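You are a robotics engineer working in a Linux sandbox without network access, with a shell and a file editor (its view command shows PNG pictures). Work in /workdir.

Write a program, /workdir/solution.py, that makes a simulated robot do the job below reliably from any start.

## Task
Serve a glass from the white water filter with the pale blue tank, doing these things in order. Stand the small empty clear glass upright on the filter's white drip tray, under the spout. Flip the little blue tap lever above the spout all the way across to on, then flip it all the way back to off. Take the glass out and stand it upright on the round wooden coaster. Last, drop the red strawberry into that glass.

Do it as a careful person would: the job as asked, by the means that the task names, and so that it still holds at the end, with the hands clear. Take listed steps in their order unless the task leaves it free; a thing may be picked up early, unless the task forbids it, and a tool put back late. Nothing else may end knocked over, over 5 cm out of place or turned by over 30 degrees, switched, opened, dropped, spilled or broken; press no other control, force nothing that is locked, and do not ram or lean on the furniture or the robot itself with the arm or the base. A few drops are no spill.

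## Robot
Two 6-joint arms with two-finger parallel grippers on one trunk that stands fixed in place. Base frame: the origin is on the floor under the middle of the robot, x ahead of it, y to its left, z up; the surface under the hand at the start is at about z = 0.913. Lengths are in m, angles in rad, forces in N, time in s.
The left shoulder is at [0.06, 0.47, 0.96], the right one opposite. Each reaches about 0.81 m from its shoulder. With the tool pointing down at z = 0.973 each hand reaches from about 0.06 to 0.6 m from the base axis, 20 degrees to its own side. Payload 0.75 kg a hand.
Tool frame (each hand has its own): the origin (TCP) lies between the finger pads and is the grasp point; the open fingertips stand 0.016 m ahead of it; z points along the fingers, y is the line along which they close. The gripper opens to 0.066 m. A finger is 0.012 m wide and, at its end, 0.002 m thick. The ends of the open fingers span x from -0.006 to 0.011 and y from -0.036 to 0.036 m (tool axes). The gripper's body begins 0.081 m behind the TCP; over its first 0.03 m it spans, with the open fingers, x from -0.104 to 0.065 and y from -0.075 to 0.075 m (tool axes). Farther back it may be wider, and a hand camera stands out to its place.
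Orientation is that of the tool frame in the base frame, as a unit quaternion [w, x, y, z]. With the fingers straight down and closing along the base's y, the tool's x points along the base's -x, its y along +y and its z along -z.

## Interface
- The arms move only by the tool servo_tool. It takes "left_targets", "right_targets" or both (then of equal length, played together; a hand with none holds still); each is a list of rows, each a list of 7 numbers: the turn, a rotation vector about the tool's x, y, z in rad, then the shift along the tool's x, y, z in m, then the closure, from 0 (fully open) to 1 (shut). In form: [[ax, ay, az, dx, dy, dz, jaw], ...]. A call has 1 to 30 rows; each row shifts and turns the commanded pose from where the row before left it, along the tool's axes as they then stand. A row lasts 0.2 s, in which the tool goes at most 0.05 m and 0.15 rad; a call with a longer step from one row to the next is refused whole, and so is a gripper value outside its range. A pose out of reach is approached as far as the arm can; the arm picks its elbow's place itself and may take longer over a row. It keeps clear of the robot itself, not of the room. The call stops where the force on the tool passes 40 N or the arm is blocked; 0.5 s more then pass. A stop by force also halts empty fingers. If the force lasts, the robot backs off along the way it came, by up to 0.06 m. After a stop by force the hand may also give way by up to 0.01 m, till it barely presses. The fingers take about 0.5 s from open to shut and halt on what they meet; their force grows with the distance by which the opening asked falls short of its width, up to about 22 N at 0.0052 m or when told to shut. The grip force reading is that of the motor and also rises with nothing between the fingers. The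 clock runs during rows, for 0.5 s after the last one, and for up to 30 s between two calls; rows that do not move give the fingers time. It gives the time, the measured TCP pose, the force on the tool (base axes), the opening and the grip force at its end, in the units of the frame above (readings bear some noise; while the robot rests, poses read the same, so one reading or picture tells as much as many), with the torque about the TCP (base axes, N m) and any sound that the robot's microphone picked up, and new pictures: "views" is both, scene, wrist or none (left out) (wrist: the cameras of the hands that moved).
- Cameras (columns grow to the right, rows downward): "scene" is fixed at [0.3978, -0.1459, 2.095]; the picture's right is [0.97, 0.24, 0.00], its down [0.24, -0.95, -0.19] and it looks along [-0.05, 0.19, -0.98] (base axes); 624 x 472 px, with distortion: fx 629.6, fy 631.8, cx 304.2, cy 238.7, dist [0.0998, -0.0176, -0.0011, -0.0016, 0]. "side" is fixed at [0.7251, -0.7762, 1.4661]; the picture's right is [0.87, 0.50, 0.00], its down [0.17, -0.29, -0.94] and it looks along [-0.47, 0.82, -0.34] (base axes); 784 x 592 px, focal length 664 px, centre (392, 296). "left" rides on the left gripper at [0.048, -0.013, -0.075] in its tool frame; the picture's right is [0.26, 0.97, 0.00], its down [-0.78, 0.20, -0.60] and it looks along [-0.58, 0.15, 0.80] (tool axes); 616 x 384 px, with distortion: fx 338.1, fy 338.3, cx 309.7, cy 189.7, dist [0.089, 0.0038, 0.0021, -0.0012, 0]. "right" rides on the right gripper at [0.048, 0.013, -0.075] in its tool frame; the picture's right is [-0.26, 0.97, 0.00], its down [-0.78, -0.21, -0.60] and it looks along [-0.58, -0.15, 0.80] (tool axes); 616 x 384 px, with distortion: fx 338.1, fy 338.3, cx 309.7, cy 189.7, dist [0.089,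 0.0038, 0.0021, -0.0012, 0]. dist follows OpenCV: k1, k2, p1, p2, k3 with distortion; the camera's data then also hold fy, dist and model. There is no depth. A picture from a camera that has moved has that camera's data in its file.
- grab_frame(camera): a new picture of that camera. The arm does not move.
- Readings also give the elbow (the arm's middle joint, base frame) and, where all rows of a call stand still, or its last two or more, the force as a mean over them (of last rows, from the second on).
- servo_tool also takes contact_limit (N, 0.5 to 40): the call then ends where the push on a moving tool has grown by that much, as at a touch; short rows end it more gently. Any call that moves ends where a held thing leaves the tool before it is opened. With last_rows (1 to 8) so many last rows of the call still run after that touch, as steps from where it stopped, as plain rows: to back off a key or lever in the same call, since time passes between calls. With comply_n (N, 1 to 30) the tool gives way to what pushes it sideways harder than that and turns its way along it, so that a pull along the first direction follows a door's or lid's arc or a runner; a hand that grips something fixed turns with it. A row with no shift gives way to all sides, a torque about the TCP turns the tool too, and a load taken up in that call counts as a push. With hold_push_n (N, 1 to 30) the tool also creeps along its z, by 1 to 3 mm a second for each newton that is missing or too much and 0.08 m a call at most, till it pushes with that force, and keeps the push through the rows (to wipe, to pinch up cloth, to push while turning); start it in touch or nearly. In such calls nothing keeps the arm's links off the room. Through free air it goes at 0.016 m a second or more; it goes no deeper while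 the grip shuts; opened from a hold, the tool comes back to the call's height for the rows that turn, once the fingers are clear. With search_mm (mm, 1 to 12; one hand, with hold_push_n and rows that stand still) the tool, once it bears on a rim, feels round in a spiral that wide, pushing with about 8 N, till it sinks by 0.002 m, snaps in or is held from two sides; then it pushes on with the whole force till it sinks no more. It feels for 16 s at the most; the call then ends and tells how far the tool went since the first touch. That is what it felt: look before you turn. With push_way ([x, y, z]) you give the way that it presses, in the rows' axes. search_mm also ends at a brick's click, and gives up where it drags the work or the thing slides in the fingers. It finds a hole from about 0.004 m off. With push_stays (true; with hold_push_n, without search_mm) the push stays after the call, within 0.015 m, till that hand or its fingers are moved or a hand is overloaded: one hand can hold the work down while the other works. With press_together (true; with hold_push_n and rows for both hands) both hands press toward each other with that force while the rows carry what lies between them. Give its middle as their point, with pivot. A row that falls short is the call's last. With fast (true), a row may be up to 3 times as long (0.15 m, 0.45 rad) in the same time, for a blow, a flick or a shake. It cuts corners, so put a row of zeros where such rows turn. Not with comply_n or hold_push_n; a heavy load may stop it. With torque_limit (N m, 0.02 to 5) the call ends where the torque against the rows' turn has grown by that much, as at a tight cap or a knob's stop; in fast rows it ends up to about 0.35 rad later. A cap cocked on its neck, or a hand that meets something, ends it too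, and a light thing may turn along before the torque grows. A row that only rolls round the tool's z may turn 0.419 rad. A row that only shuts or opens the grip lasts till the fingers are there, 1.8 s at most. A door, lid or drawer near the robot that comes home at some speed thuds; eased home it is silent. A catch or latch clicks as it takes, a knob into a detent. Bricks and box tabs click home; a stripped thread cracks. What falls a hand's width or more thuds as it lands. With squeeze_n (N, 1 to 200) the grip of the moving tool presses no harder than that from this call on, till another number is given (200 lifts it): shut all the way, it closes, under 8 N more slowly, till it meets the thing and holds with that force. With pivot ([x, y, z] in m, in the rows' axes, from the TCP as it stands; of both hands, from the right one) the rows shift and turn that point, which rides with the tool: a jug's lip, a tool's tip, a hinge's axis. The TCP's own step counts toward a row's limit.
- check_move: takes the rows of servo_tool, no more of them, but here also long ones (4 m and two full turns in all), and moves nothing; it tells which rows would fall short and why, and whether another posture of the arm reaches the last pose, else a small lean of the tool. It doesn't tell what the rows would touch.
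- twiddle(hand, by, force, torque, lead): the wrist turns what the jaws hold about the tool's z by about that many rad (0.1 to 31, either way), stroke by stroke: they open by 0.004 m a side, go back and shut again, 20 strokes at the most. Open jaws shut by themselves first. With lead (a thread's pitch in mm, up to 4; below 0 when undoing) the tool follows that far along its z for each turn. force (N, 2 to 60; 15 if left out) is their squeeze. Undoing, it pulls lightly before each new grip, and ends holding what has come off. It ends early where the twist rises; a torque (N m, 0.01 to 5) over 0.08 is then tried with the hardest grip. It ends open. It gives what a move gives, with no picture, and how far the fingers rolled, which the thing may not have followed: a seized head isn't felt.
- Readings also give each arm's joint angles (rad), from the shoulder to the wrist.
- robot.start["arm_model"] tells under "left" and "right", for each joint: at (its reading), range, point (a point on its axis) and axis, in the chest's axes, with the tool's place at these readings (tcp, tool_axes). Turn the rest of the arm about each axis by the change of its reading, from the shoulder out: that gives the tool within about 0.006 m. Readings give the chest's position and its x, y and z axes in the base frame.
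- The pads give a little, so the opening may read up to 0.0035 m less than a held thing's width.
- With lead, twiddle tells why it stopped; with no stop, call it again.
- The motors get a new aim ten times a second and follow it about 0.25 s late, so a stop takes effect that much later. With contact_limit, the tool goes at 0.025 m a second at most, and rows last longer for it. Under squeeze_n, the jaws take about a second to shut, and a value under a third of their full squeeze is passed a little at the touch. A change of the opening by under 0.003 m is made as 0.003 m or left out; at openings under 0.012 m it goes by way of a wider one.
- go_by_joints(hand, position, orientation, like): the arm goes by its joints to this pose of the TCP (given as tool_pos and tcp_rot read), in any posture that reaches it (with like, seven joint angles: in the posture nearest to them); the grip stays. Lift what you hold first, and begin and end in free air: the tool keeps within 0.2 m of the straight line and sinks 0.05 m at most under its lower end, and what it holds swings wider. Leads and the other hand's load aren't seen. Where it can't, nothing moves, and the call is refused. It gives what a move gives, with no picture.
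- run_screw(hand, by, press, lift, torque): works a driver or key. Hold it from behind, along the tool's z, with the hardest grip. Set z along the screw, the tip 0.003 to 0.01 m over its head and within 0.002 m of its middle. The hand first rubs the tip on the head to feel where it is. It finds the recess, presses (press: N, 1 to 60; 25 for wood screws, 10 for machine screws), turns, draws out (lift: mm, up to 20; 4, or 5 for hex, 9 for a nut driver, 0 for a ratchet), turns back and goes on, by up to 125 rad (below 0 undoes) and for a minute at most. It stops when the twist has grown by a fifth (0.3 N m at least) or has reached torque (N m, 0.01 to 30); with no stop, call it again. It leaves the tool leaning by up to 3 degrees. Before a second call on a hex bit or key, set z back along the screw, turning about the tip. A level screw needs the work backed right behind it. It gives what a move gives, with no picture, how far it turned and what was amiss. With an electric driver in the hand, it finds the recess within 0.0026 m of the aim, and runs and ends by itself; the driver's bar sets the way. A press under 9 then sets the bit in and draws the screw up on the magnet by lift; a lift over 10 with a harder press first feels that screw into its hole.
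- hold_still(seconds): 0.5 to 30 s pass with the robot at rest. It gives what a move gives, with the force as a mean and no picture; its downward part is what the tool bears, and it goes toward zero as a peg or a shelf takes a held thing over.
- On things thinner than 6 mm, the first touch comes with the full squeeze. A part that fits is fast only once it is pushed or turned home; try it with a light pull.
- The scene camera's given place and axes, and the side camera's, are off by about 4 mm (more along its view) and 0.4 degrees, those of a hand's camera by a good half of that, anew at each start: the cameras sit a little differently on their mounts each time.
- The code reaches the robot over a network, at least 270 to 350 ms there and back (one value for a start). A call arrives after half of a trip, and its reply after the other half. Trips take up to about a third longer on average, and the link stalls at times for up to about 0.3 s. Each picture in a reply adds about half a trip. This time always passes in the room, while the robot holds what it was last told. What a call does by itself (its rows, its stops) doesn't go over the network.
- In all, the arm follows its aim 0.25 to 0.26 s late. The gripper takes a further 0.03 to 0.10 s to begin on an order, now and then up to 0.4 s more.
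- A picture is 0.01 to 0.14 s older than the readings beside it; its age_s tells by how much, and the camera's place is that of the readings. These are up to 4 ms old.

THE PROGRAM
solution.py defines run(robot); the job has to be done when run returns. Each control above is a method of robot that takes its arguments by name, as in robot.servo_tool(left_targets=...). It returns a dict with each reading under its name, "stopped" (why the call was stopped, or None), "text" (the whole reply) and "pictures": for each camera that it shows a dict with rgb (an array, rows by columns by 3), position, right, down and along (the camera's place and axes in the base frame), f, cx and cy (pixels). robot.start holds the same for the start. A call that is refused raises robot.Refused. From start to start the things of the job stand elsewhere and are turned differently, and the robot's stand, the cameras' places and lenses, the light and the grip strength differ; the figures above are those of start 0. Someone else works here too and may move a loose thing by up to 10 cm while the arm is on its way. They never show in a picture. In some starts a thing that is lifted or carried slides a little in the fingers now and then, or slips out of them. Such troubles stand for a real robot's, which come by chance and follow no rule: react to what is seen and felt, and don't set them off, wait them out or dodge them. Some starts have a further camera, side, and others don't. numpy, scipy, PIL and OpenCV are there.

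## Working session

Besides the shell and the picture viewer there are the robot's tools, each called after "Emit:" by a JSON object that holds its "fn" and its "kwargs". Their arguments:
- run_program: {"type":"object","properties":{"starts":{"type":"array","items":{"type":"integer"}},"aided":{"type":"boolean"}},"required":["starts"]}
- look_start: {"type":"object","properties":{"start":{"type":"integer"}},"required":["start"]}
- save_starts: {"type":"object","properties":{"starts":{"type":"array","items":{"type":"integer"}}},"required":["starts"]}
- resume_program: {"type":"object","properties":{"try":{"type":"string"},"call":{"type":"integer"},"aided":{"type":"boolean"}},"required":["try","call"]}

Start 0 reads:
clock: 0.0
left_tool_pos: [0.3007, 0.4697, 1.1579]
left_tcp_rot: [-0.004, -0.001, 1.0, 0.0]
left_force: [0.3, 0.2, 0.1]
left_wrist_torque: [0.0, -0.02, 0.0]
left_width: 0.066
left_gripper_force: 0.1
left_joint angles: [0.002, -0.335, 0.0, 1.585, 0.0, 1.901, 0.002]
left_elbow: [0.018, 0.47, 1.2632]
right_tool_pos: [0.3004, -0.4702, 1.1581]
right_tcp_rot: [-0.004, -0.001, 1.0, 0.001]
right_force: [0.6, -0.2, -1.2]
right_wrist_torque: [-0.01, -0.02, 0.02]
right_width: 0.066
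right_gripper_force: 0.1
right_joint angles: [-0.002, -0.337, 0.0, 1.585, 0.002, 1.901, -0.003]
right_elbow: [0.0169, -0.4701, 1.2628]
chest position: [0.0, -0.0001, 0.9599]
chest axes: [[1.0, 0.0, 0.0], [0.0, 1.0, 0.0], [0.0, 0.0, 1.0]]
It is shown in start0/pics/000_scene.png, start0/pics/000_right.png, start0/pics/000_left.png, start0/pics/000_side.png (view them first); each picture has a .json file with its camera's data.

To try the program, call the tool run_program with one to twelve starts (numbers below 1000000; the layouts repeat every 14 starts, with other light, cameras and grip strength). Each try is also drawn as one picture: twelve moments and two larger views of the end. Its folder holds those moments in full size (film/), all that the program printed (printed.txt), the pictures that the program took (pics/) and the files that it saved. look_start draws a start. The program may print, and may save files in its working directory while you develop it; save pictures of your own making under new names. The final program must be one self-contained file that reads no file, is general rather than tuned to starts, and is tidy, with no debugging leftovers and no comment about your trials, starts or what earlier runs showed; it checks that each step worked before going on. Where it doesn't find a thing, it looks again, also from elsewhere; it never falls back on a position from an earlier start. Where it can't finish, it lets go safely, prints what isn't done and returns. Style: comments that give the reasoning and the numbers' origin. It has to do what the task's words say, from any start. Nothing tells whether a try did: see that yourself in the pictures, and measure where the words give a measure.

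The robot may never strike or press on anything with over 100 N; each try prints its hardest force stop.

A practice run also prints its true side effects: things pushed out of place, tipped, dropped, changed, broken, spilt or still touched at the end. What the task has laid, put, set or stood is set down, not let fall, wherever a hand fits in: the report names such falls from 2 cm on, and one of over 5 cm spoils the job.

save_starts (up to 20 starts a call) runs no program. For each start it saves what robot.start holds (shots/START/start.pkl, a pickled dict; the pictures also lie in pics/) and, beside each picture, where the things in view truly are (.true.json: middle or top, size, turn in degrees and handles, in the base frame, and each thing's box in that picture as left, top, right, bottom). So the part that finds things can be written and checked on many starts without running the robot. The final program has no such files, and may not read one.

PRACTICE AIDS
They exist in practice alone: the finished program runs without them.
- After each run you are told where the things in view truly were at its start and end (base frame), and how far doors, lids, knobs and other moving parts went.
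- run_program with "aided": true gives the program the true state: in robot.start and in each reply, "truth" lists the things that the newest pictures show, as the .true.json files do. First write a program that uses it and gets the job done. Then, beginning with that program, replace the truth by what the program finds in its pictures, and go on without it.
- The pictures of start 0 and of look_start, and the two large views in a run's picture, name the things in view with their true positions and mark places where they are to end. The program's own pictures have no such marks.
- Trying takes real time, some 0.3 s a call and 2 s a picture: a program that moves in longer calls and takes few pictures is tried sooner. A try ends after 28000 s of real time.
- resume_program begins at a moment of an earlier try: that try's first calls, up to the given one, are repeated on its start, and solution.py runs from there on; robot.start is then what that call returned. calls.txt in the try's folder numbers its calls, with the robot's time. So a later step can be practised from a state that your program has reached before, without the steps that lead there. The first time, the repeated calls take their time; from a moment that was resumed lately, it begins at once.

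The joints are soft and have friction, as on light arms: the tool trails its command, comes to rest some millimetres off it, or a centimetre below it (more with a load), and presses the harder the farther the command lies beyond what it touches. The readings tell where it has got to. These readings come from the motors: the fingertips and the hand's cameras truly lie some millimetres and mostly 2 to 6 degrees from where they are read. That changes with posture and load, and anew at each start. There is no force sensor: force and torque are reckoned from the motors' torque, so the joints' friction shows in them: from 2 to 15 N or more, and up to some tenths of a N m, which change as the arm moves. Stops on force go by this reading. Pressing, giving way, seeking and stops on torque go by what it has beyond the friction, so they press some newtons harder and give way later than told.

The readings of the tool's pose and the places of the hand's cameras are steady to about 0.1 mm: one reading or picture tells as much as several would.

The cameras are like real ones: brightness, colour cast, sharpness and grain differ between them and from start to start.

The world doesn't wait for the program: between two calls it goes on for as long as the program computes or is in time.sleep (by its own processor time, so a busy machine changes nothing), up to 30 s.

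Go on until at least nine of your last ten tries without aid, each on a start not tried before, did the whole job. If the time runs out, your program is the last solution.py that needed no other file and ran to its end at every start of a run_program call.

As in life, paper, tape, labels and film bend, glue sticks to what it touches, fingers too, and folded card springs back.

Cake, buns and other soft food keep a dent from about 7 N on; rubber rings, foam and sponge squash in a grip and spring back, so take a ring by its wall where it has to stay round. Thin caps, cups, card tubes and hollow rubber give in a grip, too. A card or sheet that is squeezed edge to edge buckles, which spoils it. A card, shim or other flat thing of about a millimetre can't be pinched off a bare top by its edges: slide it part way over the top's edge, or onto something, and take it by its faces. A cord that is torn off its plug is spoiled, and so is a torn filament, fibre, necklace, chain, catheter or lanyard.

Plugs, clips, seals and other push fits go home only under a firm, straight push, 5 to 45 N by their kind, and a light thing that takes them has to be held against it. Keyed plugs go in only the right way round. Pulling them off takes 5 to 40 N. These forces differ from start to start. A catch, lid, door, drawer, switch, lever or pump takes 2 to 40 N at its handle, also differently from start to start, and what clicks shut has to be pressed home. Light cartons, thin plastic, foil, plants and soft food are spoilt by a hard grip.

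```bash
cd /workdir; ls -laR . | head -60; for f in start0/pics/*.json; do echo $f; cat $f; echo; done; nproc; free -g; python3 -c "import cv2, scipy, numpy; print(cv2.__version__, scipy.__version__, numpy.__version__)"; pip list 2>/dev/null
```

```text
.:
total 16
drwxr-xr-x  4 agent agent 4096 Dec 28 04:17 .
drwxr-xr-x 22 root  root  4096 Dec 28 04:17 ..
drwxr-xr-x  2 agent agent 4096 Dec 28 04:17 pics
drwxr-xr-x  3 agent agent 4096 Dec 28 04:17 start0

./pics:
total 8
drwxr-xr-x 2 agent agent 4096 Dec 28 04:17 .
drwxr-xr-x 4 agent agent 4096 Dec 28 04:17 ..

./start0:
total 12
drwxr-xr-x 3 agent agent 4096 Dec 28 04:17 .
drwxr-xr-x 4 agent agent 4096 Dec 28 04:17 ..
drwxr-xr-x 2 agent agent 4096 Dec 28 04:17 pics

./start0/pics:
total 1936
drwxr-xr-x 2 agent agent   4096 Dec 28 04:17 .
drwxr-xr-x 3 agent agent   4096 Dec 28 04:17 ..
-rw-r--r-- 1 agent agent    273 Jan  1  1970 000_left.json
-rw-r--r-- 1 agent agent 378977 Jan  1  1970 000_left.png
-rw-r--r-- 1 agent agent    275 Jan  1  1970 000_right.json
-rw-r--r-- 1 agent agent 337182 Jan  1  1970 000_right.png
-rw-r--r-- 1 agent agent    276 Jan  1  1970 000_scene.json
-rw-r--r-- 1 agent agent 477115 Jan  1  1970 000_scene.png
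-rw-r--r-- 1 agent agent    197 Jan  1  1970 000_side.json
-rw-r--r-- 1 agent agent 754980 Jan  1  1970 000_side.png
start0/pics/000_left.json
{"position": [0.2532, 0.4565, 1.2336], "right": [-0.2591, 0.9659, 0.0036], "down": [0.7797, 0.2069, 0.5909], "along": [0.57, 0.1559, -0.8067], "f": 338.1, "cx": 309.7, "cy": 189.7, "fy": 338.3, "dist": [0.089, 0.0038, 0.0021, -0.0012, 0], "model": "radial", "age_s": 0.024}
start0/pics/000_right.json
{"position": [0.2531, -0.4588, 1.234], "right": [0.2527, 0.9675, 0.0003], "down": [0.7799, -0.2039, 0.5918], "along": [0.5726, -0.1493, -0.806], "f": 338.1, "cx": 309.7, "cy": 189.7, "fy": 338.3, "dist": [0.089, 0.0038, 0.0021, -0.0012, 0], "model": "radial", "age_s": 0.029}
start0/pics/000_scene.json
{"position": [0.3978, -0.1459, 2.095], "right": [0.9705, 0.2409, 0.0], "down": [0.2364, -0.9524, -0.1926], "along": [-0.0464, 0.187, -0.9813], "f": 629.6, "cx": 304.2, "cy": 238.7, "fy": 631.8, "dist": [0.0998, -0.0176, -0.0011, -0.0016, 0], "model": "radial", "age_s": 0.021}
start0/pics/000_side.json
{"position": [0.7251, -0.7762, 1.4661], "right": [0.8686, 0.4956, 0.0], "down": [0.1679, -0.2942, -0.9409], "along": [-0.4663, 0.8172, -0.3387], "f": 664.5, "cx": 392.0, "cy": 296.0, "age_s": 0.03}
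2
               total        used        free      shared  buff/cache   available
Mem:               3           0           3           0           0           3
Swap:              0           0           0
4.12.0 1.16.1 2.3.5
```

View /workdir/start0/pics/000_scene.png

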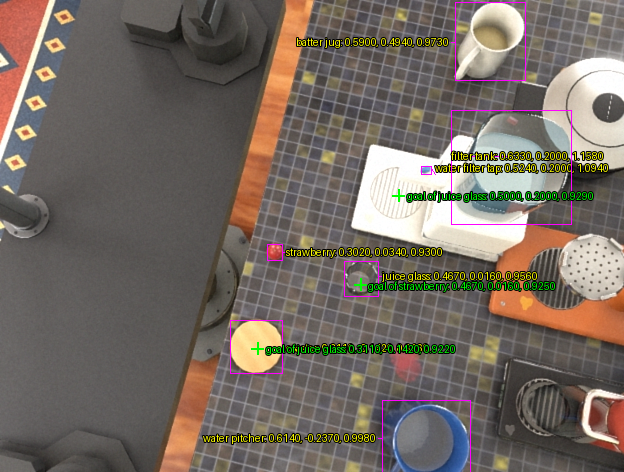

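View /workdir/start0/pics/000_side.png

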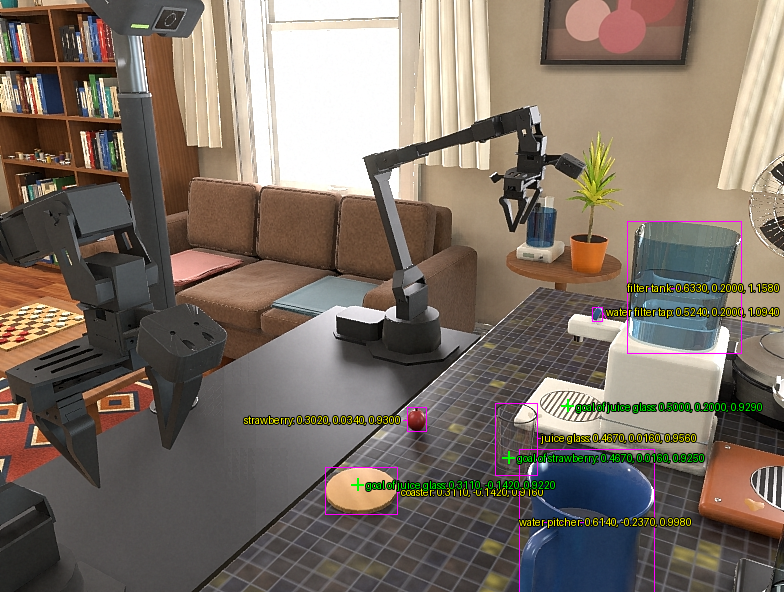

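View /workdir/start0/pics/000_left.png

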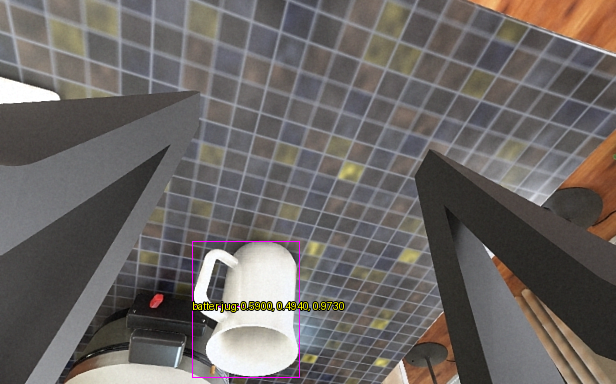

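View /workdir/start0/pics/000_right.png

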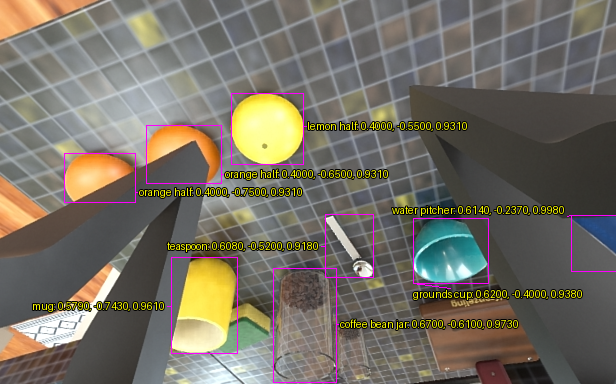

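Emit:
{"fn": "save_starts", "kwargs": {"starts": [0,1,2,3,4,5,6,7,8,9,10,11,12,13,14,15,16,17,18,19]}}

```text
shots/0: start.pkl, pics/000_scene.true.json, pics/000_right.true.json, pics/000_left.true.json, pics/000_side.true.json
shots/1: start.pkl, pics/000_scene.true.json, pics/000_right.true.json, pics/000_left.true.json, pics/000_side.true.json
shots/2: start.pkl, pics/000_scene.true.json, pics/000_right.true.json, pics/000_left.true.json, pics/000_side.true.json
shots/3: start.pkl, pics/000_scene.true.json, pics/000_right.true.json, pics/000_left.true.json, pics/000_side.true.json
shots/4: start.pkl, pics/000_scene.true.json, pics/000_right.true.json, pics/000_left.true.json, pics/000_side.true.json
shots/5: start.pkl, pics/000_scene.true.json, pics/000_right.true.json, pics/000_left.true.json, pics/000_side.true.json
shots/6: start.pkl, pics/000_scene.true.json, pics/000_right.true.json, pics/000_left.true.json, pics/000_side.true.json
shots/7: start.pkl, pics/000_scene.true.json, pics/000_right.true.json, pics/000_left.true.json, pics/000_side.true.json
shots/8: start.pkl, pics/000_scene.true.json, pics/000_right.true.json, pics/000_left.true.json, pics/000_side.true.json
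shots/9: start.pkl, pics/000_scene.true.json, pics/000_right.true.json, pics/000_left.true.json, pics/000_side.true.json
shots/10: start.pkl, pics/000_scene.true.json, pics/000_right.true.json, pics/000_left.true.json, pics/000_side.true.json
shots/11: start.pkl, pics/000_scene.true.json, pics/000_right.true.json, pics/000_left.true.json, pics/000_side.true.json
shots/12: start.pkl, pics/000_scene.true.json, pics/000_right.true.json, pics/000_left.true.json, pics/000_side.true.json
shots/13: start.pkl, pics/000_scene.true.json, pics/000_right.true.json, pics/000_left.true.json, pics/000_side.true.json
shots/14: start.pkl, pics/000_scene.true.json, pics/000_right.true.json, pics/000_left.true.json, pics/000_side.true.json
shots/15: start.pkl, pics/000_scene.true.json, pics/000_right.true.json, pics/000_left.true.json, pics/000_side.true.json
shots/16: start.pkl, pics/000_scene.true.json, pics/000_right.true.json, pics/000_left.true.json, pics/000_side.true.json
shots/17: start.pkl, pics/000_scene.true.json, pics/000_right.true.json, pics/000_left.true.json, pics/000_side.true.json
shots/18: start.pkl, pics/000_scene.true.json, pics/000_right.true.json, pics/000_left.true.json, pics/000_side.true.json
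shots/19: start.pkl, pics/000_scene.true.json, pics/000_right.true.json, pics/000_left.true.json, pics/000_side.true.json
```

```bash
cd /workdir; ls shots/0/pics shots/1/pics; cat shots/0/pics/000_scene.true.json; echo; python3 -c "
import pickle
d=pickle.load(open('shots/0/start.pkl','rb'))
for k,v in d.items():
    if k=='pictures':
        for c,p in v.items(): print(c,{a:(b if a!='rgb' else b.shape) for a,b in p.items()})
    else: print(k,v)
"
```

```text
shots/0/pics:
000_left.json
000_left.png
000_left.true.json
000_right.json
000_right.png
000_right.true.json
000_scene.json
000_scene.png
000_scene.true.json
000_side.json
000_side.png
000_side.true.json

shots/1/pics:
000_left.json
000_left.png
000_left.true.json
000_right.json
000_right.png
000_right.true.json
000_scene.json
000_scene.png
000_scene.true.json
000_side.json
000_side.png
000_side.true.json
{"time_s": 0.0, "things": [{"name": "juice glass", "centre": [0.467, 0.016, 0.956], "size": [0.058, 0.058, 0.085], "yaw": -62.0, "tilt": 0, "foot_top_z": [0.913, 0.998], "box": [344, 261, 378, 296]}, {"name": "water filter stand", "top": [0.5, 0.2, 0.929], "size": [0.1, 0.1], "yaw": -90.0}, {"name": "water filter tap", "centre": [0.524, 0.2, 1.094], "handles": [[0.526, 0.2, 1.099]], "moves": "turns", "axis": [0.0, -1.0, 0.0], "pivot": [0.52, 0.2, 1.083], "now": -0.0, "shut_open": [0.0, 38.0], "box": [421, 166, 431, 174]}, {"name": "coaster", "centre": [0.311, -0.142, 0.916], "size": [0.096, 0.096, 0.006], "yaw": -33.0, "tilt": 0, "foot_top_z": [0.913, 0.919], "box": [230, 320, 282, 373]}, {"name": "strawberry", "centre": [0.302, 0.034, 0.93], "size": [0.03, 0.03, 0.034], "yaw": -139.0, "tilt": 0, "foot_top_z": [0.913, 0.947], "box": [267, 244, 282, 260]}, {"name": "lemon half", "centre": [0.4, -0.55, 0.931], "size":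 [0.076, 0.076, 0.036], "yaw": -90.0, "tilt": 0, "foot_top_z": [0.913, 0.949]}, {"name": "orange half", "centre": [0.4, -0.65, 0.931], "size": [0.076, 0.076, 0.036], "yaw": -90.0, "tilt": 0, "foot_top_z": [0.913, 0.949]}, {"name": "batter jug", "centre": [0.59, 0.494, 0.973], "size": [0.133, 0.09, 0.121], "yaw": -120.0, "tilt": 0, "foot_top_z": [0.913, 1.034], "box": [455, 2, 525, 80]}, {"name": "orange half", "centre": [0.4, -0.75, 0.931], "size": [0.076, 0.076, 0.036], "yaw": -90.0, "tilt": 0, "foot_top_z": [0.913, 0.949]}, {"name": "grounds cup", "centre": [0.62, -0.4, 0.938], "size": [0.09, 0.09, 0.051], "yaw": -90.0, "tilt": 0, "foot_top_z": [0.913, 0.964]}, {"name": "teaspoon", "centre": [0.608, -0.52, 0.918], "size": [0.027, 0.131, 0.01], "yaw": -82.0, "tilt": 0, "foot_top_z": [0.913, 0.923]}, {"name": "filter tank", "centre": [0.633, 0.2, 1.158], "size": [0.132, 0.131, 0.15], "yaw": -90.0, "tilt": 0, "foot_top_z": [1.083, 1.233], "box": [451, 110, 571, 224]}, {"name": "water pitcher", "centre": [0.614, -0.237, 0.998], "size": [0.152, 0.11, 0.171], "yaw": -110.0, "tilt": 0, "foot_top_z": [0.913, 1.084], "box": [382, 400, 470, 482]}, {"name": "mug", "centre": [0.579, -0.743, 0.961], "size": [0.117, 0.084, 0.095], "yaw": -130.0, "tilt": 0, "foot_top_z": [0.913, 1.008]}, {"name": "coffee bean jar", "centre": [0.67, -0.61, 0.973], "size": [0.08, 0.08, 0.12], "yaw": -90.0, "tilt": 0, "foot_top_z": [0.913, 1.033]}]}
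stopped None
text clock: 0.0
left_tool_pos: [0.3007, 0.4697, 1.1579]
left_tcp_rot: [-0.004, -0.001, 1.0, 0.0]
left_force: [0.3, 0.2, 0.1]
left_wrist_torque: [0.0, -0.02, 0.0]
left_width: 0.066
left_gripper_force: 0.1
left_joint angles: [0.002, -0.335, 0.0, 1.585, 0.0, 1.901, 0.002]
left_elbow: [0.018, 0.47, 1.2632]
right_tool_pos: [0.3004, -0.4702, 1.1581]
right_tcp_rot: [-0.004, -0.001, 1.0, 0.001]
right_force: [0.6, -0.2, -1.2]
right_wrist_torque: [-0.01, -0.02, 0.02]
right_width: 0.066
right_gripper_force: 0.1
right_joint angles: [-0.002, -0.337, 0.0, 1.585, 0.002, 1.901, -0.003]
right_elbow: [0.0169, -0.4701, 1.2628]
chest position: [0.0, -0.0001, 0.9599]
chest axes: [[1.0, 0.0, 0.0], [0.0, 1.0, 0.0], [0.0, 0.0, 1.0]]
clock 0.0
left_tool_pos [0.3007, 0.4697, 1.1579]
left_tcp_rot [-0.004, -0.001, 1.0, 0.0]
left_force [0.3, 0.2, 0.1]
left_wrist_torque [0.0, -0.02, 0.0]
left_width 0.066
left_gripper_force 0.1
left_joint angles [0.002, -0.335, 0.0, 1.585, 0.0, 1.901, 0.002]
left_elbow [0.018, 0.47, 1.2632]
right_tool_pos [0.3004, -0.4702, 1.1581]
right_tcp_rot [-0.004, -0.001, 1.0, 0.001]
right_force [0.6, -0.2, -1.2]
right_wrist_torque [-0.01, -0.02, 0.02]
right_width 0.066
right_gripper_force 0.1
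right_joint angles [-0.002, -0.337, 0.0, 1.585, 0.002, 1.901, -0.003]
right_elbow [0.0169, -0.4701, 1.2628]
chest position [0.0, -0.0001, 0.9599]
chest axes [[1.0, 0.0, 0.0], [0.0, 1.0, 0.0], [0.0, 0.0, 1.0]]
scene {'position': array([ 0.3978, -0.1459,  2.095 ]), 'right': array([0.9705, 0.2409, 0.    ]), 'down': array([ 0.2364, -0.9524, -0.1926]), 'along': array([-0.0464,  0.187 , -0.9813]), 'f': 629.6, 'cx': 304.2, 'cy': 238.7, 'fy': 631.8, 'dist': array([ 0.0998, -0.0176, -0.0011, -0.0016,  0.    ]), 'model': 'radial', 'age_s': 0.021, 'rgb': (472, 624, 3)}
right {'position': array([ 0.2531, -0.4588,  1.234 ]), 'right': array([2.527e-01, 9.675e-01, 3.000e-04]), 'down': array([ 0.7799, -0.2039,  0.5918]), 'along': array([ 0.5726, -0.1493, -0.806 ]), 'f': 338.1, 'cx': 309.7, 'cy': 189.7, 'fy': 338.3, 'dist': array([ 0.089 ,  0.0038,  0.0021, -0.0012,  0.    ]), 'model': 'radial', 'age_s': 0.029, 'rgb': (384, 616, 3)}
left {'position': array([0.2532, 0.4565, 1.2336]), 'right': array([-0.2591,  0.9659,  0.0036]), 'down': array([0.7797, 0.2069, 0.5909]), 'along': array([ 0.57  ,  0.1559, -0.8067]), 'f': 338.1, 'cx': 309.7, 'cy': 189.7, 'fy': 338.3, 'dist': array([ 0.089 ,  0.0038,  0.0021, -0.0012,  0.    ]), 'model': 'radial', 'age_s': 0.024, 'rgb': (384, 616, 3)}
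side {'position': array([ 0.7251, -0.7762,  1.4661]), 'right': array([0.8686, 0.4956, 0.    ]), 'down': array([ 0.1679, -0.2942, -0.9409]), 'along': array([-0.4663,  0.8172, -0.3387]), 'f': 664.5, 'cx': 392.0, 'cy': 296.0, 'age_s': 0.03, 'rgb': (592, 784, 3)}
arm_model {'left': {'at': [0.00192, -0.33528, 0.0, 1.58511, -0.0007, 1.90101, 0.00209], 'range': [[-3.05433, 3.05433], [-1.81514, 1.22173], [0.0, 0.0], [0.03491, 3.10669], [-3.05433, 3.05433], [-1.8326, 2.19911], [-3.05433, 3.05433]], 'point': [[0.06, 0.47, -0.0481], [0.06, 0.47, 0.0], [0.06, 0.47, 0.0], [0.0175, 0.4701, 0.3029], [0.2073, 0.4697, 0.366], [0.3022, 0.4695, 0.3975], [0.3013, 0.4696, 0.2928]], 'axis': [[0.0, 0.0, -1.0], [0.0019, 1.0, 0.0], [0.0, 0.0, 0.0], [0.0019, 1.0, 0.0], [-0.949, 0.0018, -0.3154], [0.0016, 1.0, 0.0006], [0.0093, -0.0006, 1.0]], 'slides': [False, False, False, False, False, False, False], 'tcp': [0.3005, 0.4697, 0.1978], 'tool_axes': [[-1.0, -0.0013, 0.0085], [-0.0013, 1.0, 0.0007], [-0.0085, 0.0006, -1.0]]}, 'right': {'at': [-0.00122, -0.33632, 0.0, 1.58441, 0.00122, 1.90049, -0.00332], 'range': [[-3.05433, 3.05433], [-1.81514, 1.22173], [0.0, 0.0], [0.03491, 3.10669], [-3.05433, 3.05433], [-1.8326, 2.19911], [-3.05433, 3.05433]], 'point': [[0.06, -0.47, -0.048], [0.06, -0.47, 0.0], [0.06, -0.47, 0.0], [0.0172, -0.4699, 0.3028], [0.2069, -0.4702, 0.3663], [0.3017, -0.4703, 0.398], [0.301, -0.4702, 0.2932]], 'axis': [[0.0, 0.0, 1.0], [0.0012, 1.0, 0.0], [0.0, 0.0, 0.0], [0.0012, 1.0, 0.0], [0.9484, -0.0011, 0.3171], [0.0008, 1.0, 0.0011], [-0.0071, 0.0011, -1.0]], 'slides': [False, False, False, False, False, False, False], 'tcp': [0.3004, -0.4701, 0.1982], 'tool_axes': [[-1.0, -0.0016, 0.0063], [-0.0016, 1.0, 0.0011], [-0.0063, 0.0011, -1.0]]}}
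```

```bash
cd /workdir; cat > dev_list.py <<'E'
import pickle, json, numpy as np, cv2
ims=[]
for s in range(20):
    d=pickle.load(open(f'shots/{s}/start.pkl','rb'))
    t=json.load(open(f'shots/{s}/pics/000_scene.true.json'))['things']
    print(s, list(d['pictures']), d['pictures']['scene']['position'], d['pictures']['scene']['f'],d['pictures']['scene']['rgb'].shape, d['left_tool_pos'], d['right_tool_pos'], d['chest position'], d['arm_model']['left']['point'][1])
    for o in t:
        if o['name'] in('juice glass','water filter stand','water filter tap','coaster','strawberry','filter tank'):
            print('    ',{k:v for k,v in o.items() if k not in ('box','tilt','moves')})
    ims.append(d['pictures']['scene']['rgb'])
for k in range(0,20,6):
    g=[cv2.resize(i,(624,472)) for i in ims[k:k+6]]
    while len(g)<6: g.append(g[0]*0)
    cv2.imwrite(f'pics/m{k}.png',np.vstack([np.hstack(g[:3]),np.hstack(g[3:])])[...,::-1])
E
python3 dev_list.py
```

```text
0 ['scene', 'right', 'left', 'side'] [ 0.3978 -0.1459  2.095 ] 629.6 (472, 624, 3) [0.3007, 0.4697, 1.1579] [0.3004, -0.4702, 1.1581] [0.0, -0.0001, 0.9599] [0.06, 0.47, 0.0]
     {'name': 'juice glass', 'centre': [0.467, 0.016, 0.956], 'size': [0.058, 0.058, 0.085], 'yaw': -62.0, 'foot_top_z': [0.913, 0.998]}
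     {'name': 'water filter stand', 'top': [0.5, 0.2, 0.929], 'size': [0.1, 0.1], 'yaw': -90.0}
     {'name': 'water filter tap', 'centre': [0.524, 0.2, 1.094], 'handles': [[0.526, 0.2, 1.099]], 'axis': [0.0, -1.0, 0.0], 'pivot': [0.52, 0.2, 1.083], 'now': -0.0, 'shut_open': [0.0, 38.0]}
     {'name': 'coaster', 'centre': [0.311, -0.142, 0.916], 'size': [0.096, 0.096, 0.006], 'yaw': -33.0, 'foot_top_z': [0.913, 0.919]}
     {'name': 'strawberry', 'centre': [0.302, 0.034, 0.93], 'size': [0.03, 0.03, 0.034], 'yaw': -139.0, 'foot_top_z': [0.913, 0.947]}
     {'name': 'filter tank', 'centre': [0.633, 0.2, 1.158], 'size': [0.132, 0.131, 0.15], 'yaw': -90.0, 'foot_top_z': [1.083, 1.233]}
1 ['scene', 'right', 'left', 'side'] [0.1132 0.0987 2.0707] 629.0 (472, 624, 3) [0.3005, 0.4704, 1.158] [0.3004, -0.4704, 1.1581] [-0.0001, -0.0001, 0.96] [0.06, 0.47, 0.0]
     {'name': 'juice glass', 'centre': [0.529, 0.116, 0.956], 'size': [0.058, 0.058, 0.085], 'yaw': -54.0, 'foot_top_z': [0.913, 0.998]}
     {'name': 'water filter stand', 'top': [0.5, 0.3, 0.929], 'size': [0.1, 0.1], 'yaw': -90.0}
     {'name': 'water filter tap', 'centre': [0.524, 0.3, 1.094], 'handles': [[0.526, 0.3, 1.099]], 'axis': [0.0, -1.0, 0.0], 'pivot': [0.52, 0.3, 1.083], 'now': -0.0, 'shut_open': [0.0, 38.0]}
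     {'name': 'coaster', 'centre': [0.415, -0.057, 0.916], 'size': [0.096, 0.096, 0.006], 'yaw': -24.0, 'foot_top_z': [0.913, 0.919]}
     {'name': 'strawberry', 'centre': [0.326, 0.101, 0.93], 'size': [0.03, 0.03, 0.034], 'yaw': -105.0, 'foot_top_z': [0.913, 0.947]}
     {'name': 'filter tank', 'centre': [0.633, 0.3, 1.158], 'size': [0.132, 0.131, 0.15], 'yaw': -90.0, 'foot_top_z': [1.083, 1.233]}
2 ['scene', 'right', 'left', 'side'] [0.0249 0.0564 2.0748] 490.3 (472, 624, 3) [0.3007, 0.4705, 1.1574] [0.3007, -0.4697, 1.1584] [-0.0, 0.0001, 0.9599] [0.06, 0.47, 0.0]
     {'name': 'juice glass', 'centre': [0.502, -0.153, 0.956], 'size': [0.058, 0.058, 0.085], 'yaw': 76.0, 'foot_top_z': [0.913, 0.998]}
     {'name': 'water filter stand', 'top': [0.5, 0.1, 0.929], 'size': [0.1, 0.1], 'yaw': -90.0}
     {'name': 'water filter tap', 'centre': [0.524, 0.1, 1.094], 'handles': [[0.526, 0.1, 1.099]], 'axis': [0.0, -1.0, 0.0], 'pivot': [0.52, 0.1, 1.083], 'now': -0.0, 'shut_open': [0.0, 38.0]}
     {'name': 'coaster', 'centre': [0.396, -0.343, 0.916], 'size': [0.096, 0.096, 0.006], 'yaw': -67.0, 'foot_top_z': [0.913, 0.919]}
     {'name': 'strawberry', 'centre': [0.368, -0.121, 0.93], 'size': [0.03, 0.03, 0.034], 'yaw': 172.0, 'foot_top_z': [0.913, 0.947]}
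3 ['scene', 'right', 'left', 'side'] [0.1606 0.2711 2.0497] 629.6 (472, 624, 3) [0.3002, 0.4696, 1.1578] [0.3004, -0.4697, 1.1584] [0.0001, -0.0001, 0.96] [0.06, 0.47, 0.0]
     {'name': 'juice glass', 'centre': [0.415, -0.088, 0.956], 'size': [0.058, 0.058, 0.085], 'yaw': -178.0, 'foot_top_z': [0.913, 0.998]}
     {'name': 'water filter stand', 'top': [0.5, 0.1, 0.929], 'size': [0.1, 0.1], 'yaw': -90.0}
     {'name': 'water filter tap', 'centre': [0.524, 0.1, 1.094], 'handles': [[0.526, 0.1, 1.099]], 'axis': [0.0, -1.0, 0.0], 'pivot': [0.52, 0.1, 1.083], 'now': -0.0, 'shut_open': [0.0, 38.0]}
     {'name': 'coaster', 'centre': [0.557, -0.163, 0.916], 'size': [0.096, 0.096, 0.006], 'yaw': -122.0, 'foot_top_z': [0.913, 0.919]}
     {'name': 'strawberry', 'centre': [0.314, -0.121, 0.93], 'size': [0.03, 0.03, 0.034], 'yaw': -164.0, 'foot_top_z': [0.913, 0.947]}
4 ['scene', 'right', 'left', 'side'] [-1.0000e-04  4.0300e-02  2.0508e+00] 478.5 (472, 624, 3) [0.3002, 0.4705, 1.1574] [0.3005, -0.4703, 1.1585] [0.0001, -0.0001, 0.9601] [0.06, 0.47, 0.0]
     {'name': 'juice glass', 'centre': [0.546, -0.117, 0.956], 'size': [0.058, 0.058, 0.085], 'yaw': -53.0, 'foot_top_z': [0.913, 0.998]}
     {'name': 'water filter stand', 'top': [0.5, 0.1, 0.929], 'size': [0.1, 0.1], 'yaw': -90.0}
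     {'name': 'water filter tap', 'centre': [0.524, 0.1, 1.094], 'handles': [[0.526, 0.1, 1.099]], 'axis': [0.0, -1.0, 0.0], 'pivot': [0.52, 0.1, 1.083], 'now': -0.0, 'shut_open': [0.0, 38.0]}
     {'name': 'coaster', 'centre': [0.306, -0.222, 0.916], 'size': [0.096, 0.096, 0.006], 'yaw': 159.0, 'foot_top_z': [0.913, 0.919]}
     {'name': 'strawberry', 'centre': [0.313, -0.126, 0.93], 'size': [0.03, 0.03, 0.034], 'yaw': -143.0, 'foot_top_z': [0.913, 0.947]}
5 ['scene', 'right', 'left', 'side'] [0.0445 0.0865 2.0573] 530.6 (472, 624, 3) [0.3006, 0.4701, 1.1583] [0.3001, -0.4698, 1.1585] [-0.0, 0.0, 0.96] [0.06, 0.47, 0.0]
     {'name': 'juice glass', 'centre': [0.495, -0.065, 0.956], 'size': [0.058, 0.058, 0.085], 'yaw': -174.0, 'foot_top_z': [0.913, 0.998]}
     {'name': 'water filter stand', 'top': [0.5, 0.2, 0.929], 'size': [0.1, 0.1], 'yaw': -90.0}
     {'name': 'water filter tap', 'centre': [0.524, 0.2, 1.094], 'handles': [[0.526, 0.2, 1.099]], 'axis': [0.0, -1.0, 0.0], 'pivot': [0.52, 0.2, 1.083], 'now': -0.0, 'shut_open': [0.0, 38.0]}
     {'name': 'coaster', 'centre': [0.388, -0.194, 0.916], 'size': [0.096, 0.096, 0.006], 'yaw': -56.0, 'foot_top_z': [0.913, 0.919]}
     {'name': 'strawberry', 'centre': [0.363, 0.002, 0.93], 'size': [0.03, 0.03, 0.034], 'yaw': -127.0, 'foot_top_z': [0.913, 0.947]}
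     {'name': 'filter tank', 'centre': [0.633, 0.2, 1.158], 'size': [0.132, 0.131, 0.15], 'yaw': -90.0, 'foot_top_z': [1.083, 1.233]}
6 ['scene', 'right', 'left', 'side'] [0.1644 0.2365 2.0631] 629.6 (472, 624, 3) [0.3003, 0.4703, 1.158] [0.3009, -0.4707, 1.1579] [-0.0001, 0.0, 0.96] [0.06, 0.47, 0.0]
     {'name': 'juice glass', 'centre': [0.465, -0.135, 0.956], 'size': [0.058, 0.058, 0.085], 'yaw': 67.0, 'foot_top_z': [0.913, 0.998]}
     {'name': 'water filter stand', 'top': [0.5, 0.1, 0.929], 'size': [0.1, 0.1], 'yaw': -90.0}
     {'name': 'water filter tap', 'centre': [0.524, 0.1, 1.094], 'handles': [[0.526, 0.1, 1.099]], 'axis': [0.0, -1.0, 0.0], 'pivot': [0.52, 0.1, 1.083], 'now': -0.0, 'shut_open': [0.0, 38.0]}
     {'name': 'coaster', 'centre': [0.349, -0.299, 0.916], 'size': [0.096, 0.096, 0.006], 'yaw': -11.0, 'foot_top_z': [0.913, 0.919]}
     {'name': 'strawberry', 'centre': [0.389, -0.009, 0.93], 'size': [0.03, 0.03, 0.034], 'yaw': 115.0, 'foot_top_z': [0.913, 0.947]}
7 ['scene', 'right', 'left', 'side'] [ 0.1206 -0.0869  2.0723] 428.4 (472, 624, 3) [0.3006, 0.4706, 1.1578] [0.3003, -0.4704, 1.1582] [-0.0001, 0.0002, 0.9601] [0.06, 0.47, 0.0]
     {'name': 'juice glass', 'centre': [0.583, 0.149, 0.956], 'size': [0.058, 0.058, 0.085], 'yaw': 49.0, 'foot_top_z': [0.913, 0.998]}
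     {'name': 'water filter stand', 'top': [0.5, 0.3, 0.929], 'size': [0.1, 0.1], 'yaw': -90.0}
     {'name': 'water filter tap', 'centre': [0.524, 0.3, 1.094], 'handles': [[0.526, 0.3, 1.099]], 'axis': [0.0, -1.0, 0.0], 'pivot': [0.52, 0.3, 1.083], 'now': -0.0, 'shut_open': [0.0, 38.0]}
     {'name': 'coaster', 'centre': [0.385, -0.112, 0.916], 'size': [0.096, 0.096, 0.006], 'yaw': 146.0, 'foot_top_z': [0.913, 0.919]}
     {'name': 'strawberry', 'centre': [0.357, 0.132, 0.93], 'size': [0.03, 0.03, 0.034], 'yaw': 130.0, 'foot_top_z': [0.913, 0.947]}
     {'name': 'filter tank', 'centre': [0.633, 0.3, 1.158], 'size': [0.132, 0.131, 0.15], 'yaw': -90.0, 'foot_top_z': [1.083, 1.233]}
8 ['scene', 'right', 'left', 'side'] [ 0.1271 -0.1001  2.0834] 445.2 (472, 624, 3) [0.3004, 0.4698, 1.1583] [0.3005, -0.4704, 1.1582] [0.0001, -0.0, 0.9599] [0.06, 0.47, 0.0]
     {'name': 'juice glass', 'centre': [0.449, -0.009, 0.956], 'size': [0.058, 0.058, 0.085], 'yaw': 134.0, 'foot_top_z': [0.913, 0.998]}
     {'name': 'water filter stand', 'top': [0.5, 0.15, 0.929], 'size': [0.1, 0.1], 'yaw': -90.0}
     {'name': 'water filter tap', 'centre': [0.524, 0.15, 1.094], 'handles': [[0.526, 0.15, 1.099]], 'axis': [0.0, -1.0, 0.0], 'pivot': [0.52, 0.15, 1.083], 'now': -0.0, 'shut_open': [0.0, 38.0]}
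     {'name': 'coaster', 'centre': [0.327, -0.17, 0.916], 'size': [0.096, 0.096, 0.006], 'yaw': 110.0, 'foot_top_z': [0.913, 0.919]}
     {'name': 'strawberry', 'centre': [0.323, -0.05, 0.93], 'size': [0.03, 0.03, 0.034], 'yaw': 75.0, 'foot_top_z': [0.913, 0.947]}
9 ['scene', 'right', 'left', 'side'] [0.1051 0.2274 2.0476] 629.6 (472, 624, 3) [0.3007, 0.4701, 1.1584] [0.3004, -0.4706, 1.1583] [0.0, 0.0, 0.9601] [0.06, 0.47, 0.0]
     {'name': 'juice glass', 'centre': [0.577, -0.1, 0.956], 'size': [0.058, 0.058, 0.085], 'yaw': -78.0, 'foot_top_z': [0.913, 0.998]}
     {'name': 'water filter stand', 'top': [0.5, 0.15, 0.929], 'size': [0.1, 0.1], 'yaw': -90.0}
     {'name': 'water filter tap', 'centre': [0.524, 0.15, 1.094], 'handles': [[0.526, 0.15, 1.099]], 'axis': [0.0, -1.0, 0.0], 'pivot': [0.52, 0.15, 1.083], 'now': -0.0, 'shut_open': [0.0, 38.0]}
     {'name': 'coaster', 'centre': [0.352, -0.098, 0.916], 'size': [0.096, 0.096, 0.006], 'yaw': -176.0, 'foot_top_z': [0.913, 0.919]}
     {'name': 'strawberry', 'centre': [0.321, 0.045, 0.93], 'size': [0.03, 0.03, 0.034], 'yaw': -172.0, 'foot_top_z': [0.913, 0.947]}
10 ['scene', 'right', 'left', 'side'] [ 0.4824 -0.2822  2.0484] 629.6 (472, 624, 3) [0.3006, 0.4701, 1.1584] [0.3006, -0.47, 1.1587] [-0.0001, 0.0001, 0.9599] [0.06, 0.47, 0.0]
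     {'name': 'juice glass', 'centre': [0.458, -0.045, 0.956], 'size': [0.058, 0.058, 0.085], 'yaw': -61.0, 'foot_top_z': [0.913, 0.998]}
     {'name': 'water filter stand', 'top': [0.5, 0.1, 0.929], 'size': [0.1, 0.1], 'yaw': -90.0}
     {'name': 'water filter tap', 'centre': [0.524, 0.1, 1.094], 'handles': [[0.526, 0.1, 1.099]], 'axis': [0.0, -1.0, 0.0], 'pivot': [0.52, 0.1, 1.083], 'now': -0.0, 'shut_open': [0.0, 38.0]}
     {'name': 'coaster', 'centre': [0.311, -0.151, 0.916], 'size': [0.096, 0.096, 0.006], 'yaw': -133.0, 'foot_top_z': [0.913, 0.919]}
     {'name': 'strawberry', 'centre': [0.332, -0.041, 0.93], 'size': [0.03, 0.03, 0.034], 'yaw': 137.0, 'foot_top_z': [0.913, 0.947]}
11 ['scene', 'right', 'left', 'side'] [ 0.3689 -0.3261  2.0617] 590.5 (472, 624, 3) [0.3001, 0.47, 1.1582] [0.3004, -0.4703, 1.1582] [-0.0, 0.0, 0.96] [0.06, 0.47, 0.0]
     {'name': 'juice glass', 'centre': [0.454, -0.113, 0.956], 'size': [0.058, 0.058, 0.085], 'yaw': -3.0, 'foot_top_z': [0.913, 0.998]}
     {'name': 'water filter stand', 'top': [0.55, 0.1, 0.929], 'size': [0.1, 0.1], 'yaw': -90.0}
     {'name': 'water filter tap', 'centre': [0.574, 0.1, 1.094], 'handles': [[0.576, 0.1, 1.099]], 'axis': [0.0, -1.0, 0.0], 'pivot': [0.57, 0.1, 1.083], 'now': -0.0, 'shut_open': [0.0, 38.0]}
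     {'name': 'coaster', 'centre': [0.47, -0.23, 0.916], 'size': [0.096, 0.096, 0.006], 'yaw': 164.0, 'foot_top_z': [0.913, 0.919]}
     {'name': 'strawberry', 'centre': [0.353, -0.134, 0.93], 'size': [0.03, 0.03, 0.034], 'yaw': -42.0, 'foot_top_z': [0.913, 0.947]}
12 ['scene', 'right', 'left', 'side'] [ 8.7100e-02 -1.0000e-04  2.0668e+00] 546.3 (472, 624, 3) [0.3007, 0.4704, 1.1583] [0.3005, -0.4703, 1.1578] [0.0, -0.0001, 0.9601] [0.06, 0.47, 0.0]
     {'name': 'juice glass', 'centre': [0.595, -0.131, 0.956], 'size': [0.058, 0.058, 0.085], 'yaw': -27.0, 'foot_top_z': [0.913, 0.998]}
     {'name': 'water filter stand', 'top': [0.55, 0.15, 0.929], 'size': [0.1, 0.1], 'yaw': -90.0}
     {'name': 'water filter tap', 'centre': [0.574, 0.15, 1.094], 'handles': [[0.576, 0.15, 1.099]], 'axis': [0.0, -1.0, 0.0], 'pivot': [0.57, 0.15, 1.083], 'now': -0.0, 'shut_open': [0.0, 38.0]}
     {'name': 'coaster', 'centre': [0.374, -0.244, 0.916], 'size': [0.096, 0.096, 0.006], 'yaw': -145.0, 'foot_top_z': [0.913, 0.919]}
     {'name': 'strawberry', 'centre': [0.414, -0.122, 0.93], 'size': [0.03, 0.03, 0.034], 'yaw': -68.0, 'foot_top_z': [0.913, 0.947]}
13 ['scene', 'right', 'left', 'side'] [ 0.2011 -0.1536  2.0898] 445.6 (472, 624, 3) [0.3004, 0.4702, 1.1585] [0.3006, -0.4694, 1.1586] [-0.0, -0.0, 0.9598] [0.06, 0.47, 0.0]
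     {'name': 'juice glass', 'centre': [0.337, -0.141, 0.956], 'size': [0.058, 0.058, 0.085], 'yaw': -144.0, 'foot_top_z': [0.913, 0.998]}
     {'name': 'water filter stand', 'top': [0.5, 0.05, 0.929], 'size': [0.1, 0.1], 'yaw': -90.0}
     {'name': 'water filter tap', 'centre': [0.524, 0.05, 1.094], 'handles': [[0.526, 0.05, 1.099]], 'axis': [0.0, -1.0, 0.0], 'pivot': [0.52, 0.05, 1.083], 'now': -0.0, 'shut_open': [0.0, 38.0]}
     {'name': 'coaster', 'centre': [0.311, -0.294, 0.916], 'size': [0.096, 0.096, 0.006], 'yaw': -164.0, 'foot_top_z': [0.913, 0.919]}
     {'name': 'strawberry', 'centre': [0.326, -0.065, 0.93], 'size': [0.03, 0.03, 0.034], 'yaw': -169.0, 'foot_top_z': [0.913, 0.947]}
14 ['scene', 'right', 'left', 'side'] [ 0.1927 -0.0508  2.1011] 429.0 (472, 624, 3) [0.3005, 0.4698, 1.1576] [0.3004, -0.4702, 1.1581] [0.0001, 0.0001, 0.9602] [0.06, 0.47, 0.0]
     {'name': 'juice glass', 'centre': [0.467, 0.016, 0.956], 'size': [0.058, 0.058, 0.085], 'yaw': -62.0, 'foot_top_z': [0.913, 0.998]}
     {'name': 'water filter stand', 'top': [0.5, 0.2, 0.929], 'size': [0.1, 0.1], 'yaw': -90.0}
     {'name': 'water filter tap', 'centre': [0.524, 0.2, 1.094], 'handles': [[0.526, 0.2, 1.099]], 'axis': [0.0, -1.0, 0.0], 'pivot': [0.52, 0.2, 1.083], 'now': -0.0, 'shut_open': [0.0, 38.0]}
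     {'name': 'coaster', 'centre': [0.311, -0.142, 0.916], 'size': [0.096, 0.096, 0.006], 'yaw': -33.0, 'foot_top_z': [0.913, 0.919]}
     {'name': 'strawberry', 'centre': [0.302, 0.034, 0.93], 'size': [0.03, 0.03, 0.034], 'yaw': -139.0, 'foot_top_z': [0.913, 0.947]}
     {'name': 'filter tank', 'centre': [0.633, 0.2, 1.158], 'size': [0.132, 0.131, 0.15], 'yaw': -90.0, 'foot_top_z': [1.083, 1.233]}
15 ['scene', 'right', 'left', 'side'] [ 0.2104 -0.017   2.0992] 468.3 (472, 624, 3) [0.3006, 0.4702, 1.1578] [0.3003, -0.4704, 1.1581] [0.0002, 0.0, 0.9601] [0.06, 0.47, 0.0]
     {'name': 'juice glass', 'centre': [0.529, 0.116, 0.956], 'size': [0.058, 0.058, 0.085], 'yaw': -54.0, 'foot_top_z': [0.913, 0.998]}
     {'name': 'water filter stand', 'top': [0.5, 0.3, 0.929], 'size': [0.1, 0.1], 'yaw': -90.0}
     {'name': 'water filter tap', 'centre': [0.524, 0.3, 1.094], 'handles': [[0.526, 0.3, 1.099]], 'axis': [0.0, -1.0, 0.0], 'pivot': [0.52, 0.3, 1.083], 'now': -0.0, 'shut_open': [0.0, 38.0]}
     {'name': 'coaster', 'centre': [0.415, -0.057, 0.916], 'size': [0.096, 0.096, 0.006], 'yaw': -24.0, 'foot_top_z': [0.913, 0.919]}
     {'name': 'strawberry', 'centre': [0.326, 0.101, 0.93], 'size': [0.03, 0.03, 0.034], 'yaw': -105.0, 'foot_top_z': [0.913, 0.947]}
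     {'name': 'filter tank', 'centre': [0.633, 0.3, 1.158], 'size': [0.132, 0.131, 0.15], 'yaw': -90.0, 'foot_top_z': [1.083, 1.233]}
16 ['scene', 'right', 'left', 'side'] [0.0112 0.086  2.0671] 496.0 (472, 624, 3) [0.3008, 0.4705, 1.1576] [0.3007, -0.47, 1.1587] [-0.0002, 0.0, 0.9599] [0.06, 0.47, 0.0]
     {'name': 'juice glass', 'centre': [0.502, -0.153, 0.956], 'size': [0.058, 0.058, 0.085], 'yaw': 76.0, 'foot_top_z': [0.913, 0.998]}
     {'name': 'water filter stand', 'top': [0.5, 0.1, 0.929], 'size': [0.1, 0.1], 'yaw': -90.0}
     {'name': 'water filter tap', 'centre': [0.524, 0.1, 1.094], 'handles': [[0.526, 0.1, 1.099]], 'axis': [0.0, -1.0, 0.0], 'pivot': [0.52, 0.1, 1.083], 'now': -0.0, 'shut_open': [0.0, 38.0]}
     {'name': 'coaster', 'centre': [0.396, -0.343, 0.916], 'size': [0.096, 0.096, 0.006], 'yaw': -67.0, 'foot_top_z': [0.913, 0.919]}
     {'name': 'strawberry', 'centre': [0.368, -0.121, 0.93], 'size': [0.03, 0.03, 0.034], 'yaw': 172.0, 'foot_top_z': [0.913, 0.947]}
17 ['scene', 'right', 'left', 'side'] [0.1801 0.0908 2.0914] 629.6 (472, 624, 3) [0.3004, 0.4695, 1.158] [0.3005, -0.4699, 1.1581] [0.0003, -0.0001, 0.9601] [0.06, 0.47, 0.0]
     {'name': 'juice glass', 'centre': [0.415, -0.088, 0.956], 'size': [0.058, 0.058, 0.085], 'yaw': -178.0, 'foot_top_z': [0.913, 0.998]}
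     {'name': 'water filter stand', 'top': [0.5, 0.1, 0.929], 'size': [0.1, 0.1], 'yaw': -90.0}
     {'name': 'water filter tap', 'centre': [0.524, 0.1, 1.094], 'handles': [[0.526, 0.1, 1.099]], 'axis': [0.0, -1.0, 0.0], 'pivot': [0.52, 0.1, 1.083], 'now': -0.0, 'shut_open': [0.0, 38.0]}
     {'name': 'coaster', 'centre': [0.557, -0.163, 0.916], 'size': [0.096, 0.096, 0.006], 'yaw': -122.0, 'foot_top_z': [0.913, 0.919]}
     {'name': 'strawberry', 'centre': [0.314, -0.121, 0.93], 'size': [0.03, 0.03, 0.034], 'yaw': -164.0, 'foot_top_z': [0.913, 0.947]}
18 ['scene', 'right', 'left', 'side'] [-0.0305 -0.0141  2.0396] 476.2 (472, 624, 3) [0.3003, 0.4706, 1.1575] [0.3007, -0.4702, 1.1584] [-0.0001, -0.0001, 0.96] [0.06, 0.47, 0.0]
     {'name': 'juice glass', 'centre': [0.546, -0.117, 0.956], 'size': [0.058, 0.058, 0.085], 'yaw': -53.0, 'foot_top_z': [0.913, 0.998]}
     {'name': 'water filter stand', 'top': [0.5, 0.1, 0.929], 'size': [0.1, 0.1], 'yaw': -90.0}
     {'name': 'water filter tap', 'centre': [0.524, 0.1, 1.094], 'handles': [[0.526, 0.1, 1.099]], 'axis': [0.0, -1.0, 0.0], 'pivot': [0.52, 0.1, 1.083], 'now': -0.0, 'shut_open': [0.0, 38.0]}
     {'name': 'coaster', 'centre': [0.306, -0.222, 0.916], 'size': [0.096, 0.096, 0.006], 'yaw': 159.0, 'foot_top_z': [0.913, 0.919]}
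     {'name': 'strawberry', 'centre': [0.313, -0.126, 0.93], 'size': [0.03, 0.03, 0.034], 'yaw': -143.0, 'foot_top_z': [0.913, 0.947]}
19 ['scene', 'right', 'left', 'side'] [ 0.3241 -0.1517  2.1017] 508.6 (472, 624, 3) [0.3005, 0.4701, 1.1581] [0.3002, -0.4699, 1.1583] [-0.0001, -0.0, 0.9602] [0.06, 0.47, 0.0]
     {'name': 'juice glass', 'centre': [0.495, -0.065, 0.956], 'size': [0.058, 0.058, 0.085], 'yaw': -174.0, 'foot_top_z': [0.913, 0.998]}
     {'name': 'water filter stand', 'top': [0.5, 0.2, 0.929], 'size': [0.1, 0.1], 'yaw': -90.0}
     {'name': 'water filter tap', 'centre': [0.524, 0.2, 1.094], 'handles': [[0.526, 0.2, 1.099]], 'axis': [0.0, -1.0, 0.0], 'pivot': [0.52, 0.2, 1.083], 'now': -0.0, 'shut_open': [0.0, 38.0]}
     {'name': 'coaster', 'centre': [0.388, -0.194, 0.916], 'size': [0.096, 0.096, 0.006], 'yaw': -56.0, 'foot_top_z': [0.913, 0.919]}
     {'name': 'strawberry', 'centre': [0.363, 0.002, 0.93], 'size': [0.03, 0.03, 0.034], 'yaw': -127.0, 'foot_top_z': [0.913, 0.947]}
     {'name': 'filter tank', 'centre': [0.633, 0.2, 1.158], 'size': [0.132, 0.131, 0.15], 'yaw': -90.0, 'foot_top_z': [1.083, 1.233]}
```

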